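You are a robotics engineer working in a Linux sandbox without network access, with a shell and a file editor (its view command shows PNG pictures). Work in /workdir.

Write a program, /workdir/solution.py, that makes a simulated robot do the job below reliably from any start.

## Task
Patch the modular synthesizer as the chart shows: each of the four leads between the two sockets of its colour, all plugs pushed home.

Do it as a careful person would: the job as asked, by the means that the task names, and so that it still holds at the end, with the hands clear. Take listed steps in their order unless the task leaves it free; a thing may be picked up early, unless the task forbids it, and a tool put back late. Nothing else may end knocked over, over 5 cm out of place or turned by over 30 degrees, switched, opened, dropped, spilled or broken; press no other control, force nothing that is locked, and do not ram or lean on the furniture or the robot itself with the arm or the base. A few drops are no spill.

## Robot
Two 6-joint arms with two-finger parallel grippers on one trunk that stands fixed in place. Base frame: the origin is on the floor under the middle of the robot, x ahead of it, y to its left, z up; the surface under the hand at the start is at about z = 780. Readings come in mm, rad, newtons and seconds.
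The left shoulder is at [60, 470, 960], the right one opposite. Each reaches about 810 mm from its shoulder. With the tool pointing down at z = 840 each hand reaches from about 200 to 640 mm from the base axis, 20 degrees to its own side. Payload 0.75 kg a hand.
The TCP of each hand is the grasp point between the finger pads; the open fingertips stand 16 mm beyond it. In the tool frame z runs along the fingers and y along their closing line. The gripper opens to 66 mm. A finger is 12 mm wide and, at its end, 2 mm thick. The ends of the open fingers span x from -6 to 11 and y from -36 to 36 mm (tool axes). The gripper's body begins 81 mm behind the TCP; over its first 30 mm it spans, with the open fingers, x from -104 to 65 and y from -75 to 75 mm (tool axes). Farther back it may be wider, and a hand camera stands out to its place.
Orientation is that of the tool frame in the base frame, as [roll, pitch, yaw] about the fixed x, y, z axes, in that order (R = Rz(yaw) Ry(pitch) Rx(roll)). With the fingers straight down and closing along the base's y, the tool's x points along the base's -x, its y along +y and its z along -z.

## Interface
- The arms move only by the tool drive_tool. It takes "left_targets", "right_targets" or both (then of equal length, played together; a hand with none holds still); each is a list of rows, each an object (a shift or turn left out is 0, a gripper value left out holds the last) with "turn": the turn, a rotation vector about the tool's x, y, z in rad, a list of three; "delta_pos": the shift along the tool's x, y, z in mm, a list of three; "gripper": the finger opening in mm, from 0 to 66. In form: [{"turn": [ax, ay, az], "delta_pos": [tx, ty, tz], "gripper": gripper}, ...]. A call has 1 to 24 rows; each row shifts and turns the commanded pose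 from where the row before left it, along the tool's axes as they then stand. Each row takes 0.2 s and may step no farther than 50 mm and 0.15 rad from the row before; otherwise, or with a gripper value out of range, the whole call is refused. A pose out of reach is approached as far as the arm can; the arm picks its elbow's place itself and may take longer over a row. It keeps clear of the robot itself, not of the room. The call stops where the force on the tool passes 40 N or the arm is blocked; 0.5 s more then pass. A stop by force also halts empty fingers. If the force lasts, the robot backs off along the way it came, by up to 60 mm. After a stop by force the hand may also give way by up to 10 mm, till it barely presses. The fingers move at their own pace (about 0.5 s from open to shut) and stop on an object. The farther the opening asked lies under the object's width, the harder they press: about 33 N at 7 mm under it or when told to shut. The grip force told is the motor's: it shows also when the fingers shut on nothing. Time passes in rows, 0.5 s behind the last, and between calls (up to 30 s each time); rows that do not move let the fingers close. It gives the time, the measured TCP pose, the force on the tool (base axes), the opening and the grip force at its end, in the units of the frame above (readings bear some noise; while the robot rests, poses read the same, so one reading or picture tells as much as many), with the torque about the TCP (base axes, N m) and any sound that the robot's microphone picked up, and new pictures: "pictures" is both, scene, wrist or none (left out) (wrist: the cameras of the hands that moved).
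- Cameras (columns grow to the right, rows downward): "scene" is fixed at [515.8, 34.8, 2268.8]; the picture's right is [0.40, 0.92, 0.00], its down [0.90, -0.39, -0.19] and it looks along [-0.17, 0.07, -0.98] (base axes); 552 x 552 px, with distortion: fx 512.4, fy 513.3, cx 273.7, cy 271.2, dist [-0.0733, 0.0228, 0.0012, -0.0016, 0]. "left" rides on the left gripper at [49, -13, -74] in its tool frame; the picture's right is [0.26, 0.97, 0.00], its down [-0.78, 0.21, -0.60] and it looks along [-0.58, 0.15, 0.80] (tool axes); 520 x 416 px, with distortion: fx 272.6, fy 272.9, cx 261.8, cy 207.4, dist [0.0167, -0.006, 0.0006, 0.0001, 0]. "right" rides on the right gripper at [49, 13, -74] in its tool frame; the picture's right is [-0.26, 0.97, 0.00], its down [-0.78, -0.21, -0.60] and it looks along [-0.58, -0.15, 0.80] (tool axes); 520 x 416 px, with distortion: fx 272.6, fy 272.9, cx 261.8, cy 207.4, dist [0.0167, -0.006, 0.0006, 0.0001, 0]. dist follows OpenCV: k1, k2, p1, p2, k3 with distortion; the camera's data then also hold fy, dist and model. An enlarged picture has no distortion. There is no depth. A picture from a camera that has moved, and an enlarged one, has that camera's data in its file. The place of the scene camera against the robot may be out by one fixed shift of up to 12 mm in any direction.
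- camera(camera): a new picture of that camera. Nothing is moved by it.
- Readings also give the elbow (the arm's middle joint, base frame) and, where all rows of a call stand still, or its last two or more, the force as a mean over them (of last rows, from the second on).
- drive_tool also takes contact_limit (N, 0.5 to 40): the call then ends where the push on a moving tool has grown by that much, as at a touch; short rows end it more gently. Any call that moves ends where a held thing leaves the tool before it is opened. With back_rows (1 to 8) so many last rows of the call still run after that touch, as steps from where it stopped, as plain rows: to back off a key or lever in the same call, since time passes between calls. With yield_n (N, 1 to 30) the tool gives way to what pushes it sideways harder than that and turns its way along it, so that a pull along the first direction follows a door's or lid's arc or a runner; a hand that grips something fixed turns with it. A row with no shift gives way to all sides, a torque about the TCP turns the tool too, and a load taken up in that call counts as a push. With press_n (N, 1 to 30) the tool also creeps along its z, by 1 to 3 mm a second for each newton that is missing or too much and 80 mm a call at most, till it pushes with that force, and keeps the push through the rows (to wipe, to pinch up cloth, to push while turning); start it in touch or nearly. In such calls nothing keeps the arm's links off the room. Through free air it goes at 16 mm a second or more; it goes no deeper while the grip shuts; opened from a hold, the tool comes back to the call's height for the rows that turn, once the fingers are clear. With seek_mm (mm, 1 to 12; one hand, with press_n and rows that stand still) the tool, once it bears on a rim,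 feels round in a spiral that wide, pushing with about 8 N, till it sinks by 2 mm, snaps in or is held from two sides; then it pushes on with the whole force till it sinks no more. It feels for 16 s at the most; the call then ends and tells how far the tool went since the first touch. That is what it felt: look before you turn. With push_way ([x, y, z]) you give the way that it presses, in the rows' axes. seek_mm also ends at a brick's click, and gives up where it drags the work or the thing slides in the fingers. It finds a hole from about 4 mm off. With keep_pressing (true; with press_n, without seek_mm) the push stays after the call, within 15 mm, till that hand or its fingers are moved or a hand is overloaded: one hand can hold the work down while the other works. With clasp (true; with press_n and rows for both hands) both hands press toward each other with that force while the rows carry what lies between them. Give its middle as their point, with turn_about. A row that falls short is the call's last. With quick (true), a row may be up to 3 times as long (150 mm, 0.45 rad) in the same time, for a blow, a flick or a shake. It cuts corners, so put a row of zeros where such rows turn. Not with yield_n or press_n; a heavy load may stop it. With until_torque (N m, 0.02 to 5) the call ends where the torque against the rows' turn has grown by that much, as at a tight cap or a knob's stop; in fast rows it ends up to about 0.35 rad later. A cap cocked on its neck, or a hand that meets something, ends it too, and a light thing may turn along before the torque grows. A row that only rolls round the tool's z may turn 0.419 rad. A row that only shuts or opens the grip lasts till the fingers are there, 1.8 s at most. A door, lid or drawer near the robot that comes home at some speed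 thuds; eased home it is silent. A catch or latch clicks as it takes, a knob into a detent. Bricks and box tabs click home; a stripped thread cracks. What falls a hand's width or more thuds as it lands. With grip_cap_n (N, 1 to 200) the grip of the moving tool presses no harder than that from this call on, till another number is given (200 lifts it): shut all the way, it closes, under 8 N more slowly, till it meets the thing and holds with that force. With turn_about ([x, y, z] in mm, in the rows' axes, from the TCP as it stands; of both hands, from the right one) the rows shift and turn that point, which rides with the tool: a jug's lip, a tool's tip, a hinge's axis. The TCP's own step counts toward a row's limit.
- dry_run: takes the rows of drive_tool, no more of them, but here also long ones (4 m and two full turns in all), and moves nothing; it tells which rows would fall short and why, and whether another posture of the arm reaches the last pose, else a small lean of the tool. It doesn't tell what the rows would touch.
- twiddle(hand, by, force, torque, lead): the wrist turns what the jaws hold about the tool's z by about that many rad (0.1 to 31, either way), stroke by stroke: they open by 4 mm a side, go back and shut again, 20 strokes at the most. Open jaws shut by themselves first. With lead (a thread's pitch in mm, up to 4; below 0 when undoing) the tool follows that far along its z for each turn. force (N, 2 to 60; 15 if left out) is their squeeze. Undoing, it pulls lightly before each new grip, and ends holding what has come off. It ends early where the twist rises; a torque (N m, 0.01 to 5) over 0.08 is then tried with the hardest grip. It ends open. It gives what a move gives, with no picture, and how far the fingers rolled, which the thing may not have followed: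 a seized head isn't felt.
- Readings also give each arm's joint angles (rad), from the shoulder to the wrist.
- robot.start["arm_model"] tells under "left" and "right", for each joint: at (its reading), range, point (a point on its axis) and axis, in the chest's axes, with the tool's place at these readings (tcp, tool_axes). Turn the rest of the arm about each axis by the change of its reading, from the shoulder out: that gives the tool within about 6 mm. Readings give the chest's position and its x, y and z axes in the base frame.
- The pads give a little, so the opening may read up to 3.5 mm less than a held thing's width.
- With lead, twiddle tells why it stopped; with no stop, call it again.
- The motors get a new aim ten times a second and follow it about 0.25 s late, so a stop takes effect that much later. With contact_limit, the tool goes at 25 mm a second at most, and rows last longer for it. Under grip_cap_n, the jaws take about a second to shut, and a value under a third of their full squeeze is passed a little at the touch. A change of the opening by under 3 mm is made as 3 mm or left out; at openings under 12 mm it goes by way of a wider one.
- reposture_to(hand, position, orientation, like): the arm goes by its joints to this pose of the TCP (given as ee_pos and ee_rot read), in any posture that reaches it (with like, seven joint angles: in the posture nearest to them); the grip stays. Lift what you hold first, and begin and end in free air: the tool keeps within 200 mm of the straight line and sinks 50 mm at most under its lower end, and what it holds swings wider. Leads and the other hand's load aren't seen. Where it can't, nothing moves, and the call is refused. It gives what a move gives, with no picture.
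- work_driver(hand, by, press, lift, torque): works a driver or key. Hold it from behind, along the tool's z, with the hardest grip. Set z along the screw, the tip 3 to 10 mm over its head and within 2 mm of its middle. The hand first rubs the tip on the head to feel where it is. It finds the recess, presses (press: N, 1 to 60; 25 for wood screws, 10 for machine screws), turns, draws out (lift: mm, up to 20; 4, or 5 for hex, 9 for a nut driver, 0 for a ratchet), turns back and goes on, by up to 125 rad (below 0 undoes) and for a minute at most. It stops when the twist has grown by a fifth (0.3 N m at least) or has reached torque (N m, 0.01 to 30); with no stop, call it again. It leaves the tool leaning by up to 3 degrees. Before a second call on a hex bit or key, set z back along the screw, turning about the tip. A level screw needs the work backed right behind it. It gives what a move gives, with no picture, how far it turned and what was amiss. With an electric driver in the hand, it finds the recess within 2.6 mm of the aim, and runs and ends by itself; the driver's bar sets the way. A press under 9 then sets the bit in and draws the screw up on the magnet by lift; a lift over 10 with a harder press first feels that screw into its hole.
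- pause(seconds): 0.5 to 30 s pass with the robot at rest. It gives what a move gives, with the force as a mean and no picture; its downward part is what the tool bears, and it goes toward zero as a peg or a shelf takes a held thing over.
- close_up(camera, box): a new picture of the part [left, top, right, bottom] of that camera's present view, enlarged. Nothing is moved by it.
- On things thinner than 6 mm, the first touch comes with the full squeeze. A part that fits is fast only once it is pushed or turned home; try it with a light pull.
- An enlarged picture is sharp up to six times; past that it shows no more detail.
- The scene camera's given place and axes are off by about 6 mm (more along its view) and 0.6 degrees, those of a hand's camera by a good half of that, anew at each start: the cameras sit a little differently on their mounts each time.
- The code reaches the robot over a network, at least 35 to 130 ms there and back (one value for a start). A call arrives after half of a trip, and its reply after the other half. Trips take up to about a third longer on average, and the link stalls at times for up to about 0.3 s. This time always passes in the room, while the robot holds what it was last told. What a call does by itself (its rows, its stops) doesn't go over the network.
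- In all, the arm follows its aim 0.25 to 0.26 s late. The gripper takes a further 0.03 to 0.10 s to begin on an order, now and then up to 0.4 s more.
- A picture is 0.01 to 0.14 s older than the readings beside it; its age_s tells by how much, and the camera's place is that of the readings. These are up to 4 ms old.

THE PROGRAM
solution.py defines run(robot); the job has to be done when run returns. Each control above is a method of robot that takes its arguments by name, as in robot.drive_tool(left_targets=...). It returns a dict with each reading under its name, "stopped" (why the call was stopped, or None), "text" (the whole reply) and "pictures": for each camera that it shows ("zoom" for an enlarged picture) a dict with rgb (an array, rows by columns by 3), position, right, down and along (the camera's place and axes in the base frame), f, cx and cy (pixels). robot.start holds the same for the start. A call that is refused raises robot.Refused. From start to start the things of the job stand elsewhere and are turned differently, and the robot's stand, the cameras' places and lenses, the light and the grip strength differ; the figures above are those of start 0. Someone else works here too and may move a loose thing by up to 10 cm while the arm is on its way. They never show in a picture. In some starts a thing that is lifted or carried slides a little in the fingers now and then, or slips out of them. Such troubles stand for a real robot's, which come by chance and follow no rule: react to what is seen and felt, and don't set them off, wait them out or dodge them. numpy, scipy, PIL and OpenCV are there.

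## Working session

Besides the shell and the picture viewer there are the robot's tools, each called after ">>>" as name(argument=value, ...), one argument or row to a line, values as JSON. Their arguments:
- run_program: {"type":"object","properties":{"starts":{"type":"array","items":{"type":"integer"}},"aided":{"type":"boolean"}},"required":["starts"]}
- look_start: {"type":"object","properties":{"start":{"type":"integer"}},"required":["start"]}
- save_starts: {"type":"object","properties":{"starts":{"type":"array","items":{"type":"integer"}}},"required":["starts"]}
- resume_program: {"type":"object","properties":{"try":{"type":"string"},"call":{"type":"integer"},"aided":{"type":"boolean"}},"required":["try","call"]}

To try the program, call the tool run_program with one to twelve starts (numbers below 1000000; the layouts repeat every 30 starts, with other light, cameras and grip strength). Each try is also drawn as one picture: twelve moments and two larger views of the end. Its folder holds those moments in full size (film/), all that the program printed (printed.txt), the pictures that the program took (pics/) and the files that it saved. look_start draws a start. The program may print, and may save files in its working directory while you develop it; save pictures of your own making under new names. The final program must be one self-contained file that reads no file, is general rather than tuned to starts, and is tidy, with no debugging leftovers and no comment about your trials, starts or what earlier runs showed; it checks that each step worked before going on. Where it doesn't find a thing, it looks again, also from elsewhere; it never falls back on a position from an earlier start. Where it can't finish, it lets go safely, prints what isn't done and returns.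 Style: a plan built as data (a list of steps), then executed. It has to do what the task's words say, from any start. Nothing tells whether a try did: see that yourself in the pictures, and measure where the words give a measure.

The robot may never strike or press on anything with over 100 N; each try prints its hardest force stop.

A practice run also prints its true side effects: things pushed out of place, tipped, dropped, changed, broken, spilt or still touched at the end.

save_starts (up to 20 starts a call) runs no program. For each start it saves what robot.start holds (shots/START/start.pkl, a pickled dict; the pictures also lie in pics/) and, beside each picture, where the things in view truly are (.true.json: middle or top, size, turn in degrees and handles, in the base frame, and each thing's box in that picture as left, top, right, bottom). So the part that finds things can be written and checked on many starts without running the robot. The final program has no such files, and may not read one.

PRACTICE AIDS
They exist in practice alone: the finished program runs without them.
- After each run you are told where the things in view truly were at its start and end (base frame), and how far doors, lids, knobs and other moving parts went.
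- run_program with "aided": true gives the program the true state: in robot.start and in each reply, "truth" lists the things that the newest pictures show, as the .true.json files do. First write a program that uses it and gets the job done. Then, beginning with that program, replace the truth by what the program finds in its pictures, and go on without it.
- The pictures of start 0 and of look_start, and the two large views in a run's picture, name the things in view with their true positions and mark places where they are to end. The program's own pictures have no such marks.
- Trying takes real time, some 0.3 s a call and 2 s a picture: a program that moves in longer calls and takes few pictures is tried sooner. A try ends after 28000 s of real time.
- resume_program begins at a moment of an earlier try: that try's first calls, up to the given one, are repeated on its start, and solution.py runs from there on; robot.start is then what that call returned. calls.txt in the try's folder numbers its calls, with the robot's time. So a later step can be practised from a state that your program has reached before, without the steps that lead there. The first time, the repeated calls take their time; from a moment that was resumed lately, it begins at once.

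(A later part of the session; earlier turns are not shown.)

>>> run_program(
  starts=[8,12,13,15,16,17,18,19],
)

```text
start 8: the program ran to its end; ended at 1549 s after 893 calls; force stops 0; side effects: none; picture: runs/038_start8/film.png
truly, at the start (base frame, mm): red patch lead middle [477.0, 245.0, 783.0]; red patch plug middle [445.0, 152.0, 785.0], turned -166.0 degrees; red patch plug middle [489.0, 147.0, 785.0], turned -168.0 degrees; green patch lead middle [627.0, 215.0, 783.0]; green patch plug middle [555.0, 147.0, 785.0], turned 159.0 degrees; green patch plug middle [592.0, 123.0, 785.0], turned -73.0 degrees; yellow patch lead middle [415.0, -427.0, 783.0]; yellow patch plug middle [434.0, -330.0, 785.0], turned 164.0 degrees; yellow patch plug middle [474.0, -348.0, 785.0], turned 175.0 degrees; blue patch lead middle [572.0, -428.0, 783.0]; blue patch plug middle [525.0, -341.0, 785.0], turned -120.0 degrees; blue patch plug middle [567.0, -329.0, 785.0], turned -146.0 degrees; wobble knob middle [577.0, 31.0, 838.0], turned to -0.0 degrees (shut -135.0, open 135.0); oscillator knob middle [573.0, -28.0, 838.0], turned to -0.0 degrees (shut -135.0, open 135.0); output knob middle [563.0, -205.0, 838.0], turned to -0.0 degrees (shut -135.0, open 135.0); modular synthesizer middle [530.0, -84.0, 806.0], turned -93.0 degrees
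truly, at the end (base frame, mm): red patch lead middle [549.0, -38.0, 910.0]; green patch lead middle [500.0, 9.0, 926.0]; yellow patch lead middle [519.0, -138.0, 933.0]; yellow patch plug middle [512.0, -188.0, 842.0], turned 54.0 degrees; yellow patch plug middle [502.0, -98.0, 842.0], turned -22.0 degrees; blue patch lead middle [512.0, -188.0, 931.0]; blue patch plug middle [482.0, -214.0, 842.0], turned 84.0 degrees; blue patch plug middle [486.0, -155.0, 842.0], turned -36.0 degrees
truly, parts that move: wobble knob turns from -135 (shut) to 135 (open) degrees: -0 at the start, -0 to -0 on the way, -0 at the end; oscillator knob turns from -135 (shut) to 135 (open) degrees: -0 at the start, -0 to -0 on the way, -0 at the end; output knob turns from -135 (shut) to 135 (open) degrees: -0 at the start, -0 to -0 on the way, -0 at the end; envelope knob turns from -135 (shut) to 135 (open) degrees: -0 at the start, -0 to -0 on the way, -0 at the end; filter knob turns from -135 (shut) to 135 (open) degrees: -0 at the start, -0 to -0 on the way, -0 at the end; step five button slides from 0 (shut) to 3 (open) mm: -0 at the start, -0 to -0 on the way, -0 at the end; step one button slides from 0 (shut) to 3 (open) mm: -0 at the start, -0 to -0 on the way, -0 at the end; step two button slides from 0 (shut) to 3 (open) mm: -0 at the start, -0 to -0 on the way, -0 at the end
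plug_in green wobble sine: the green plug cannot be taken as it lies
All four leads are patched, and all plugs were seen to be home.

start 12: the program ran to its end; ended at 3772 s after 1998 calls; force stops 0; side effects: patch blue b is still touched; patch blue lead is still touched; picture: runs/038_start12/film.png
truly, at the start (base frame, mm): red patch lead middle [381.0, 350.0, 783.0]; red patch plug middle [330.0, 265.0, 785.0], turned -178.0 degrees; red patch plug middle [371.0, 251.0, 785.0], turned 179.0 degrees; green patch lead middle [469.0, 335.0, 783.0]; green patch plug middle [471.0, 236.0, 785.0], turned -149.0 degrees; green patch plug middle [513.0, 247.0, 785.0], turned -155.0 degrees; yellow patch lead middle [386.0, -341.0, 783.0]; yellow patch plug middle [343.0, -252.0, 785.0], turned -177.0 degrees; yellow patch plug middle [386.0, -242.0, 785.0], turned -125.0 degrees; blue patch lead middle [448.0, -284.0, 783.0]; blue patch plug middle [463.0, -186.0, 785.0], turned 168.0 degrees; blue patch plug middle [504.0, -202.0, 785.0], turned 177.0 degrees; output knob middle [420.0, -99.0, 838.0], turned to -0.0 degrees (shut -135.0, open 135.0); envelope knob middle [424.0, -40.0, 838.0], turned to -0.0 degrees (shut -135.0, open 135.0); filter knob middle [427.0, 19.0, 838.0], turned to -0.0 degrees (shut -135.0, open 135.0); modular synthesizer middle [388.0, 21.0, 806.0], turned -94.0 degrees
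truly, at the end (base frame, mm): red patch lead middle [359.0, 68.0, 910.0]; red patch plug middle [307.0, 90.0, 842.0], turned 81.0 degrees; red patch plug middle [315.0, 49.0, 842.0], turned 174.0 degrees; green patch lead middle [469.0, 335.0, 783.0]; green patch plug middle [471.0, 236.0, 785.0], turned -149.0 degrees; green patch plug middle [513.0, 247.0, 785.0], turned -155.0 degrees; yellow patch lead middle [257.0, -69.0, 839.0]; yellow patch plug middle [233.0, -114.0, 703.0], turned -18.0 degrees; yellow patch plug middle [287.0, 32.0, 842.0], turned -37.0 degrees; blue patch lead middle [163.0, -146.0, 859.0]; blue patch plug middle [216.0, -61.0, 842.0], turned -75.0 degrees; blue patch plug middle [164.0, -293.0, 839.0], turned -23.0 degrees; output knob middle [291.0, -90.0, 838.0], turned to -0.0 degrees (shut -135.0, open 135.0); envelope knob middle [322.0, -40.0, 838.0], turned to -0.0 degrees (shut -135.0, open 135.0); modular synthesizer middle [318.0, 31.0, 806.0], turned -121.0 degrees; oscillator knob middle [383.0, 61.0, 838.0], turned to -0.0 degrees (shut -135.0, open 135.0)
truly, parts that move: output knob turns from -135 (shut) to 135 (open) degrees: -0 at the start, -0 to -0 on the way, -0 at the end; envelope knob turns from -135 (shut) to 135 (open) degrees: -0 at the start, -0 to -0 on the way, -0 at the end; filter knob turns from -135 (shut) to 135 (open) degrees: -0 at the start, -0 to -0 on the way, -0 at the end; wobble knob turns from -135 (shut) to 135 (open) degrees: -0 at the start, -0 to -0 on the way, -0 at the end; oscillator knob turns from -135 (shut) to 135 (open) degrees: -0 at the start, -0 to -0 on the way, -0 at the end; step one button slides from 0 (shut) to 3 (open) mm: -0 at the start, -0 to -0 on the way, -0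 at the end; step two button slides from 0 (shut) to 3 (open) mm: -0 at the start, -0 to -0 on the way, -0 at the end; cable test button slides from 0 (shut) to 3 (open) mm: -0 at the start, -0 to -0 on the way, -0 at the end
 as it lies
plug_in yellow output in: the yellow plug cannot be taken as it lies
plug_in yellow output in: the yellow plug cannot be taken as it lies
plug_in yellow output in: the yellow plug cannot be taken as it lies
plug_in yellow output in: the yellow plug cannot be taken as it lies
plug_in yellow output in: the yellow plug cannot be taken as it lies
plug_in yellow output in: the yellow plug cannot be taken as it lies
plug_in yellow output in: the yellow plug cannot be taken as it lies
plug_in green wobble sine: no green plug is to be seen
plug_in green wobble sine: no green plug is to be seen
plug_in green wobble sine: no green plug is to be seen
plug_in green wobble sine: the green cord cannot be seen from enough sides
plug_in green filter sweep: no green plug is to be seen
plug_in green filter sweep: no green plug is to be seen
plug_in green filter sweep: the green cord cannot be seen from enough sides
plug_in green filter sweep: the green cord cannot be seen from enough sides
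plug_in blue envelope out: the blue plug cannot be taken as it lies
plug_in blue envelope out: the blue plug cannot be taken as it lies
plug_in blue envelope out: the blue plug cannot be taken as it lies
plug_in blue envelope out: the blue plug cannot be taken as it lies
plug_in yellow output in: the yellow plug cannot be taken as it lies
plug_in yellow output in: the yellow plug cannot be taken as it lies
plug_in yellow output in: the yellow plug cannot be taken as it lies
plug_in yellow output in: the yellow plug cannot be taken as it lies
plug_in green wobble sine: the green cord cannot be seen from enough sides
plug_in green wobble sine: no green plug is to be seen
plug_in green wobble sine: the green cord cannot be seen from enough sides
plug_in green wobble sine: the green cord cannot be seen from enough sides
plug_in green filter sweep: no green plug is to be seen
plug_in green filter sweep: the green cord cannot be seen from enough sides
plug_in green filter sweep: the green cord cannot be seen from enough sides
plug_in green filter sweep: the green cord cannot be seen from enough sides
plug_in blue envelope out: the blue plug cannot be taken as it lies
plug_in blue envelope out: the blue plug cannot be taken as it lies
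plug_in blue envelope out: the blue plug cannot be taken as it lies
plug_in blue envelope out: the blue plug cannot be taken as it lies
Not done: green plug in wobble sine, green plug in filter sweep, yellow plug in output in, blue plug in envelope out

start 13: the program ran to its end; ended at 3145 s after 1509 calls; force stops 0; side effects: none; picture: runs/038_start13/film.png
truly, at the start (base frame, mm): red patch lead middle [488.0, 174.0, 783.0]; red patch plug middle [450.0, 82.0, 785.0], turned -169.0 degrees; red patch plug middle [493.0, 75.0, 785.0], turned -172.0 degrees; green patch lead middle [598.0, 203.0, 783.0]; green patch plug middle [564.0, 110.0, 785.0], turned -170.0 degrees; green patch plug middle [608.0, 104.0, 785.0], turned -176.0 degrees; yellow patch lead middle [476.0, -447.0, 783.0]; yellow patch plug middle [431.0, -358.0, 785.0], turned -158.0 degrees; yellow patch plug middle [474.0, -348.0, 785.0], turned -156.0 degrees; blue patch lead middle [565.0, -476.0, 783.0]; blue patch plug middle [524.0, -386.0, 785.0], turned -159.0 degrees; blue patch plug middle [567.0, -377.0, 785.0], turned -150.0 degrees; wobble knob middle [540.0, -17.0, 838.0], turned to -0.0 degrees (shut -135.0, open 135.0); oscillator knob middle [539.0, -76.0, 838.0], turned to -0.0 degrees (shut -135.0, open 135.0); output knob middle [537.0, -253.0, 838.0], turned to -0.0 degrees (shut -135.0, open 135.0); modular synthesizer middle [499.0, -135.0, 806.0], turned -91.0 degrees
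truly, at the end (base frame, mm): red patch lead middle [518.0, -94.0, 908.0]; red patch plug middle [459.0, -89.0, 842.0], turned 99.0 degrees; red patch plug middle [487.0, -120.0, 842.0], turned 108.0 degrees; green patch lead middle [484.0, -32.0, 874.0]; green patch plug middle [457.0, -120.0, 842.0], turned 98.0 degrees; yellow patch lead middle [506.0, -194.0, 929.0]; yellow patch plug middle [485.0, -238.0, 842.0], turned 52.0 degrees; yellow patch plug middle [471.0, -149.0, 842.0], turned -34.0 degrees; blue patch lead middle [470.0, -247.0, 934.0]; blue patch plug middle [457.0, -266.0, 842.0], turned -70.0 degrees; blue patch plug middle [458.0, -207.0, 842.0], turned -2.0 degrees
truly, parts that move: wobble knob turns from -135 (shut) to 135 (open) degrees: -0 at the start, -0 to -0 on the way, 0 at the end; oscillator knob turns from -135 (shut) to 135 (open) degrees: -0 at the start, -0 to -0 on the way, 0 at the end; output knob turns from -135 (shut) to 135 (open) degrees: -0 at the start, -0 to -0 on the way, 0 at the end; envelope knob turns from -135 (shut) to 135 (open) degrees: -0 at the start, -0 to -0 on the way, 0 at the end; filter knob turns from -135 (shut) to 135 (open) degrees: -0 at the start, -0 to -0 on the way, 0 at the end; step four button slides from 0 (shut) to 3 (open) mm: -0 at the start, -0 to -0 on the way, -0 at the end; step three button slides from 0 (shut) to 3 (open) mm: -0 at the start, -0 to -0 on the way, -0 at the end; spare channel fader slides from 0 (shut) to 72 (open) mm: 0 at the start, 0 to 0 on the way, 0 at the end
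plug_in green wobble sine: the green plug is out of reach
plug_in green wobble sine: the green lead is not in the fingers
plug_in green wobble sine: the green plug is out of reach
plug_in green wobble sine: the green plug is out of reach
plug_in green wobble sine: the green lead is not in the fingers
plug_in green wobble sine: stopped in row 1 (left hand): the held thing left the tool; the commanded pose is now the measured one
plug_in green wobble sine: the green lead is not in the fingers
plug_in green wobble sine: the green lead is not in the fingers
plug_in green wobble sine: the green lead is not in the fingers
plug_in green wobble sine: the green lead is not in the fingers
plug_in green wobble sine: the green plug cannot be taken as it lies
All four leads are patched, and all plugs were seen to be home.

start 15: the program ran to its end; ended at 1671 s after 941 calls; force stops 0; side effects: none; picture: runs/038_start15/film.png
truly, at the start (base frame, mm): red patch lead middle [411.0, 261.0, 783.0]; red patch plug middle [423.0, 163.0, 785.0], turned -140.0 degrees; red patch plug middle [464.0, 178.0, 785.0], turned -143.0 degrees; green patch lead middle [610.0, 247.0, 783.0]; green patch plug middle [543.0, 175.0, 785.0], turned 167.0 degrees; green patch plug middle [581.0, 153.0, 785.0], turned 161.0 degrees; yellow patch lead middle [450.0, -385.0, 783.0]; yellow patch plug middle [405.0, -297.0, 785.0], turned -158.0 degrees; yellow patch plug middle [448.0, -287.0, 785.0], turned -155.0 degrees; blue patch lead middle [582.0, -423.0, 783.0]; blue patch plug middle [572.0, -324.0, 785.0], turned -177.0 degrees; blue patch plug middle [615.0, -330.0, 785.0], turned -168.0 degrees; output knob middle [544.0, -195.0, 838.0], turned to -0.0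 degrees (shut -135.0, open 135.0); envelope knob middle [545.0, -136.0, 838.0], turned to -0.0 degrees (shut -135.0, open 135.0); modular synthesizer middle [505.0, -76.0, 806.0], turned -90.0 degrees; filter knob middle [545.0, -77.0, 838.0], turned to -0.0 degrees (shut -135.0, open 135.0)
truly, at the end (base frame, mm): red patch lead middle [446.0, -58.0, 886.0]; red patch plug middle [466.0, -31.0, 842.0], turned -118.0 degrees; red patch plug middle [493.0, -62.0, 842.0], turned 61.0 degrees; green patch lead middle [525.0, -21.0, 868.0]; green patch plug middle [494.0, 56.0, 842.0], turned 117.0 degrees; green patch plug middle [463.0, -62.0, 842.0], turned 155.0 degrees; yellow patch lead middle [511.0, -136.0, 930.0]; yellow patch plug middle [492.0, -180.0, 842.0], turned 51.0 degrees; yellow patch plug middle [478.0, -91.0, 842.0], turned -34.0 degrees; blue patch lead middle [467.0, -185.0, 937.0]; blue patch plug middle [464.0, -208.0, 842.0], turned -75.0 degrees; blue patch plug middle [465.0, -149.0, 842.0], turned -37.0 degrees
truly, parts that move: output knob turns from -135 (shut) to 135 (open) degrees: -0 at the start, -0 to -0 on the way, -0 at the end; envelope knob turns from -135 (shut) to 135 (open) degrees: -0 at the start, -0 to -0 on the way, -0 at the end; filter knob turns from -135 (shut) to 135 (open) degrees: -0 at the start, -0 to -0 on the way, -0 at the end; wobble knob turns from -135 (shut) to 135 (open) degrees: -0 at the start, -0 to -0 on the way, -0 at the end; oscillator knob turns from -135 (shut) to 135 (open) degrees: -0 at the start, -0 to -0 on the way, -0 at the end; spare channel fader slides from 0 (shut) to 72 (open) mm: 0 at the start, 0 to 0 on the way, 0 at the end; guitar channel fader slides from 0 (shut) to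 72 (open) mm: 0 at the start, 0 to 0 on the way, 0 at the end; keys channel fader slides from 0 (shut) to 72 (open) mm: 0 at the start, 0 to 0 on the way, 0 at the end
plug_in red filter in: the plug sits badly in the fingers
All four leads are patched, and all plugs were seen to be home.

start 16: the program ran to its end; ended at 961 s after 626 calls; force stops 0; side effects: none; picture: runs/038_start16/film.png
truly, at the start (base frame, mm): red patch lead middle [371.0, 196.0, 783.0]; red patch plug middle [343.0, 101.0, 785.0], turned -163.0 degrees; red patch plug middle [387.0, 98.0, 785.0], turned -166.0 degrees; green patch lead middle [459.0, 186.0, 783.0]; green patch plug middle [421.0, 95.0, 785.0], turned -173.0 degrees; green patch plug middle [464.0, 87.0, 785.0], turned -179.0 degrees; yellow patch lead middle [363.0, -473.0, 783.0]; yellow patch plug middle [334.0, -378.0, 785.0], turned -167.0 degrees; yellow patch plug middle [378.0, -375.0, 785.0], turned -165.0 degrees; blue patch lead middle [487.0, -450.0, 783.0]; blue patch plug middle [428.0, -371.0, 785.0], turned -146.0 degrees; blue patch plug middle [469.0, -353.0, 785.0], turned -137.0 degrees; wobble knob middle [436.0, -24.0, 838.0], turned to -0.0 degrees (shut -135.0, open 135.0); oscillator knob middle [427.0, -83.0, 838.0], turned to -0.0 degrees (shut -135.0, open 135.0); output knob middle [399.0, -257.0, 838.0], turned to -0.0 degrees (shut -135.0, open 135.0); filter knob middle [417.0, -141.0, 838.0], turned to -0.0 degrees (shut -135.0, open 135.0)
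truly, at the end (base frame, mm): red patch lead middle [328.0, -143.0, 861.0]; green patch lead middle [384.0, -66.0, 930.0]; green patch plug middle [339.0, -114.0, 842.0], turned 158.0 degrees; yellow patch lead middle [385.0, -191.0, 923.0]; yellow patch plug middle [350.0, -235.0, 842.0], turned 63.0 degrees; yellow patch plug middle [349.0, -145.0, 842.0], turned -35.0 degrees; blue patch lead middle [362.0, -236.0, 921.0]; blue patch plug middle [318.0, -259.0, 842.0], turned 84.0 degrees; blue patch plug middle [327.0, -200.0, 842.0], turned -47.0 degrees; output knob middle [399.0, -257.0, 838.0], turned to -0.0 degrees (shut -135.0, open 135.0); envelope knob middle [408.0, -199.0, 838.0], turned to -0.0 degrees (shut -135.0, open 135.0); modular synthesizer middle [378.0, -135.0, 806.0], turned -99.0 degrees; filter knob middle [417.0, -141.0, 838.0], turned to -0.0 degrees (shut -135.0, open 135.0); oscillator knob middle [427.0, -83.0, 838.0], turned to -0.0 degrees (shut -135.0, open 135.0)
truly, parts that move: wobble knob turns from -135 (shut) to 135 (open) degrees: -0 at the start, -0 to -0 on the way, -0 at the end; oscillator knob turns from -135 (shut) to 135 (open) degrees: -0 at the start, -0 to -0 on the way, -0 at the end; output knob turns from -135 (shut) to 135 (open) degrees: -0 at the start, -0 to -0 on the way, -0 at the end; filter knob turns from -135 (shut) to 135 (open) degrees: -0 at the start, -0 to -0 on the way, -0 at the end; envelope knob turns from -135 (shut) to 135 (open) degrees: -0 at the start, -0 to -0 on the way, -0 at the end; step one button slides from 0 (shut) to 3 (open) mm: -0 at the start, -0 to -0 on the way, -0 at the end; step two button slides from 0 (shut) to 3 (open) mm: -0 at the start, -0 to -0 on the way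, -0 at the end; step three button slides from 0 (shut) to 3 (open) mm: -0 at the start, -0 to -0 on the way, -0 at the end
All four leads are patched, and all plugs were seen to be home.

start 17: the program ran to its end; ended at 1743 s after 926 calls; force stops 0; side effects: none; picture: runs/038_start17/film.png
truly, at the start (base frame, mm): red patch lead middle [459.0, 311.0, 783.0]; red patch plug middle [420.0, 221.0, 785.0], turned -168.0 degrees; red patch plug middle [464.0, 212.0, 785.0], turned 175.0 degrees; green patch lead middle [524.0, 325.0, 783.0]; green patch plug middle [513.0, 226.0, 785.0], turned -64.0 degrees; green patch plug middle [556.0, 231.0, 785.0], turned -155.0 degrees; yellow patch lead middle [486.0, -342.0, 783.0]; yellow patch plug middle [434.0, -258.0, 785.0], turned -153.0 degrees; yellow patch plug middle [476.0, -244.0, 785.0], turned -151.0 degrees; blue patch lead middle [638.0, -338.0, 783.0]; blue patch plug middle [566.0, -271.0, 785.0], turned -136.0 degrees; blue patch plug middle [602.0, -246.0, 785.0], turned -127.0 degrees; wobble knob middle [550.0, 97.0, 838.0], turned to -0.0 degrees (shut -135.0, open 135.0); output knob middle [561.0, -139.0, 838.0], turned to -0.0 degrees (shut -135.0, open 135.0); oscillator knob middle [553.0, 38.0, 838.0], turned to -0.0 degrees (shut -135.0, open 135.0); envelope knob middle [558.0, -80.0, 838.0], turned to -0.0 degrees (shut -135.0, open 135.0)
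truly, at the end (base frame, mm): red patch lead middle [447.0, -26.0, 877.0]; red patch plug middle [474.0, 20.0, 842.0], turned 117.0 degrees; red patch plug middle [503.0, -10.0, 842.0], turned 116.0 degrees; green patch lead middle [525.0, 30.0, 863.0]; green patch plug middle [473.0, -11.0, 842.0], turned 179.0 degrees; yellow patch lead middle [527.0, -82.0, 929.0]; yellow patch plug middle [508.0, -128.0, 842.0], turned 54.0 degrees; yellow patch plug middle [489.0, -39.0, 842.0], turned -11.0 degrees; blue patch lead middle [445.0, -133.0, 870.0]; blue patch plug middle [479.0, -98.0, 842.0], turned 44.0 degrees; blue patch plug middle [482.0, -157.0, 842.0], turned 111.0 degrees
truly, parts that move: wobble knob turns from -135 (shut) to 135 (open) degrees: -0 at the start, -0 to -0 on the way, 0 at the end; output knob turns from -135 (shut) to 135 (open) degrees: -0 at the start, -0 to -0 on the way, 0 at the end; oscillator knob turns from -135 (shut) to 135 (open) degrees: -0 at the start, -0 to -0 on the way, 0 at the end; envelope knob turns from -135 (shut) to 135 (open) degrees: -0 at the start, -0 to -0 on the way, 0 at the end; filter knob turns from -135 (shut) to 135 (open) degrees: -0 at the start, -0 to -0 on the way, 0 at the end; step four button slides from 0 (shut) to 3 (open) mm: -0 at the start, -0 to -0 on the way, -0 at the end; step five button slides from 0 (shut) to 3 (open) mm: -0 at the start, -0 to -0 on the way, -0 at the end; drums channel fader slides from 0 (shut) to 72 (open) mm: 0 at the start, 0 to 0 on the way, 0 at the end
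plug_in red oscillator out: the red lead is not in the fingers
plug_in red oscillator out: the red plug cannot be taken as it lies
plug_in red oscillator out: the red lead is not in the fingers
plug_in red oscillator out: the red plug cannot be taken as it lies
All four leads are patched, and all plugs were seen to be home.

start 18: the program ran to its end; ended at 2041 s after 1113 calls; force stops 0; side effects: none; picture: runs/038_start18/film.png
truly, at the start (base frame, mm): red patch lead middle [444.0, 319.0, 785.0]; red patch plug middle [383.0, 242.0, 785.0], turned 153.0 degrees; red patch plug middle [417.0, 223.0, 786.0], turned -117.0 degrees; green patch lead middle [464.0, 315.0, 783.0]; green patch plug middle [471.0, 218.0, 785.0], turned 25.0 degrees; green patch plug middle [517.0, 229.0, 785.0], turned 21.0 degrees; yellow patch lead middle [435.0, -398.0, 783.0]; yellow patch plug middle [401.0, -305.0, 785.0], turned 158.0 degrees; yellow patch plug middle [445.0, -300.0, 785.0], turned -166.0 degrees; blue patch lead middle [519.0, -336.0, 783.0]; blue patch plug middle [491.0, -241.0, 785.0], turned -167.0 degrees; blue patch plug middle [535.0, -239.0, 785.0], turned -157.0 degrees; output knob middle [446.0, -147.0, 838.0], turned to -0.0 degrees (shut -135.0, open 135.0); wobble knob middle [473.0, 88.0, 838.0], turned to -0.0 degrees (shut -135.0, open 135.0); envelope knob middle [452.0, -88.0, 838.0], turned to -0.0 degrees (shut -135.0, open 135.0); oscillator knob middle [466.0, 29.0, 838.0], turned to -0.0 degrees (shut -135.0, open 135.0)
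truly, at the end (base frame, mm): red patch lead middle [443.0, 27.0, 908.0]; green patch lead middle [410.0, 238.0, 783.0]; green patch plug middle [477.0, 164.0, 785.0], turned -102.0 degrees; green patch plug middle [516.0, 226.0, 785.0], turned -113.0 degrees; yellow patch lead middle [401.0, -83.0, 858.0]; yellow patch plug middle [395.0, -126.0, 842.0], turned 71.0 degrees; yellow patch plug middle [391.0, -37.0, 842.0], turned -25.0 degrees; blue patch lead middle [382.0, -134.0, 936.0]; blue patch plug middle [365.0, -151.0, 842.0], turned -76.0 degrees; blue patch plug middle [372.0, -93.0, 845.0], turned -16.0 degrees; output knob middle [446.0, -147.0, 838.0], turned to -0.0 degrees (shut -135.0, open 135.0); envelope knob middle [452.0, -88.0, 838.0], turned to 0.0 degrees (shut -135.0, open 135.0)
truly, parts that move: output knob turns from -135 (shut) to 135 (open) degrees: -0 at the start, -0 to -0 on the way, -0 at the end; wobble knob turns from -135 (shut) to 135 (open) degrees: -0 at the start, -0 to -0 on the way, -0 at the end; envelope knob turns from -135 (shut) to 135 (open) degrees: -0 at the start, -0 to -0 on the way, 0 at the end; oscillator knob turns from -135 (shut) to 135 (open) degrees: -0 at the start, -0 to -0 on the way, -0 at the end; filter knob turns from -135 (shut) to 135 (open) degrees: -0 at the start, -0 to -0 on the way, -0 at the end; step one button slides from 0 (shut) to 3 (open) mm: -0 at the start, -0 to -0 on the way, -0 at the end; cable test button slides from 0 (shut) to 3 (open) mm: -0 at the start, -0 to -0 on the way, -0 at the end; step two button slides from 0 (shut) to 3 (open) mm: -0 at the start, -0 to -0 on the way, -0 at the end
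plug_in green filter sweep: the green cord cannot be seen from enough sides
plug_in green filter sweep: the green cord cannot be seen from enough sides
plug_in green filter sweep: the green plug cannot be taken as it lies
plug_in green filter sweep: the green cord cannot be seen from enough sides
plug_in green wobble sine: the green cord cannot be seen from enough sides
plug_in green wobble sine: the green cord cannot be seen from enough sides
plug_in green wobble sine: the green cord cannot be seen from enough sides
plug_in green wobble sine: the green cord cannot be seen from enough sides
plug_in green filter sweep: the green cord cannot be seen from enough sides
plug_in green filter sweep: the green cord cannot be seen from enough sides
plug_in green filter sweep: the green cord cannot be seen from enough sides
plug_in green filter sweep: the green cord cannot be seen from enough sides
plug_in green wobble sine: the green cord cannot be seen from enough sides
plug_in green wobble sine: the green cord cannot be seen from enough sides
plug_in green wobble sine: the green cord cannot be seen from enough sides
plug_in green wobble sine: the green cord cannot be seen from enough sides
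plug_in green filter sweep: the green cord cannot be seen from enough sides
plug_in green filter sweep: the green cord cannot be seen from enough sides
plug_in green filter sweep: the green cord cannot be seen from enough sides
plug_in green filter sweep: the green cord cannot be seen from enough sides
plug_in green wobble sine: the green cord cannot be seen from enough sides
plug_in green wobble sine: the green cord cannot be seen from enough sides
plug_in green wobble sine: the green cord cannot be seen from enough sides
plug_in green wobble sine: the green cord cannot be seen from enough sides
Not done: green plug in wobble sine, green plug in filter sweep, blue plug in envelope out

start 19: the program ran to its end; ended at 2897 s after 1934 calls; force stops 0; side effects: none; picture: runs/038_start19/film.png
truly, at the start (base frame, mm): red patch lead middle [447.0, 285.0, 784.0]; red patch plug middle [380.0, 210.0, 786.0], turned -120.0 degrees; red patch plug middle [421.0, 191.0, 786.0], turned -119.0 degrees; green patch lead middle [443.0, 272.0, 784.0]; green patch plug middle [489.0, 178.0, 785.0], turned -152.0 degrees; green patch plug middle [521.0, 219.0, 786.0], turned -80.0 degrees; yellow patch lead middle [369.0, -270.0, 783.0]; yellow patch plug middle [345.0, -174.0, 785.0], turned -170.0 degrees; yellow patch plug middle [389.0, -173.0, 785.0], turned -168.0 degrees; blue patch lead middle [548.0, -376.0, 783.0]; blue patch plug middle [511.0, -284.0, 785.0], turned -161.0 degrees; blue patch plug middle [555.0, -277.0, 785.0], turned -152.0 degrees; wobble knob middle [542.0, 77.0, 838.0], turned to -0.0 degrees (shut -135.0, open 135.0); oscillator knob middle [538.0, 18.0, 838.0], turned to -0.0 degrees (shut -135.0, open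 135.0); modular synthesizer middle [494.0, -39.0, 806.0], turned -93.0 degrees; filter knob middle [534.0, -41.0, 838.0], turned to -0.0 degrees (shut -135.0, open 135.0)
truly, at the end (base frame, mm): red patch lead middle [465.0, -46.0, 875.0]; red patch plug middle [457.0, 8.0, 842.0], turned 112.0 degrees; red patch plug middle [483.0, -24.0, 842.0], turned 164.0 degrees; green patch lead middle [463.0, 18.0, 863.0]; green patch plug middle [454.0, -22.0, 849.0], turned 124.0 degrees; yellow patch lead middle [465.0, -104.0, 935.0]; yellow patch plug middle [476.0, -142.0, 842.0], turned 57.0 degrees; yellow patch plug middle [466.0, -52.0, 842.0], turned -24.0 degrees; blue patch lead middle [454.0, -143.0, 938.0]; blue patch plug middle [447.0, -168.0, 842.0], turned -4.0 degrees; blue patch plug middle [450.0, -109.0, 842.0], turned 22.0 degrees
truly, parts that move: wobble knob turns from -135 (shut) to 135 (open) degrees: -0 at the start, -0 to -0 on the way, 0 at the end; oscillator knob turns from -135 (shut) to 135 (open) degrees: -0 at the start, -0 to -0 on the way, 0 at the end; filter knob turns from -135 (shut) to 135 (open) degrees: -0 at the start, -0 to -0 on the way, 0 at the end; output knob turns from -135 (shut) to 135 (open) degrees: -0 at the start, -0 to -0 on the way, 0 at the end; envelope knob turns from -135 (shut) to 135 (open) degrees: -0 at the start, -0 to -0 on the way, 0 at the end; step five button slides from 0 (shut) to 3 (open) mm: -0 at the start, -0 to -0 on the way, -0 at the end; step four button slides from 0 (shut) to 3 (open) mm: -0 at the start, -0 to -0 on the way, -0 at the end; mic channel fader slides from 0 (shut) to 72 (open) mm: 0 at the start, 0 to 0 on the way, 0 at the end
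plug_in green filter sweep: the pin does not find the socket
plug_in green filter sweep: the pin does not find the socket
plug_in green filter sweep: the pin does not find the socket
plug_in green filter sweep: the pin does not find the socket
plug_in green filter sweep: the green plug cannot be taken as it lies
Not done: green plug in filter sweep
```

```bash
cd /workdir; ls; ls src w; wc -l src/*; ls runs | tail -20
```

```text
pics
runs
shots
solution.py
src
start0
w
src:
a_geom.py
b_panel.py
c_hand.py
d_plug.py
e_room.py
f_plan.py
g_job.py

w:
__pycache__
a.png
b.png
ba.py
bench.py
col.py
dev1.py
dev2.py
dev3.py
dv.py
ed.py
exp.py
full.py
hooks.py
kin.py
land.py
lay.py
lib.py
lib0.py
log.txt
m0.png
m1.png
mk.sh
mont.py
push.py
res.py
s.sh
show.sh
src_027
src_028
src_029
src_031
src_033
src_038
stats.py
summ.py
t.png
t1.py
t10.py
t11.py
t12.py
t13.py
t14.py
t15.py
t2.py
t3.py
t4.py
t5.py
t6.py
t7.py
t8.py
t9.py
  184 src/a_geom.py
  130 src/b_panel.py
  264 src/c_hand.py
  233 src/d_plug.py
  141 src/e_room.py
  347 src/f_plan.py
  574 src/g_job.py
 1873 total
033_start1
033_start10
033_start11
033_start3
033_start4
033_start6
033_start7
033_start8
034_start8
035_start8
036_start8
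037_start8
038_start12
038_start13
038_start15
038_start16
038_start17
038_start18
038_start19
038_start8
```

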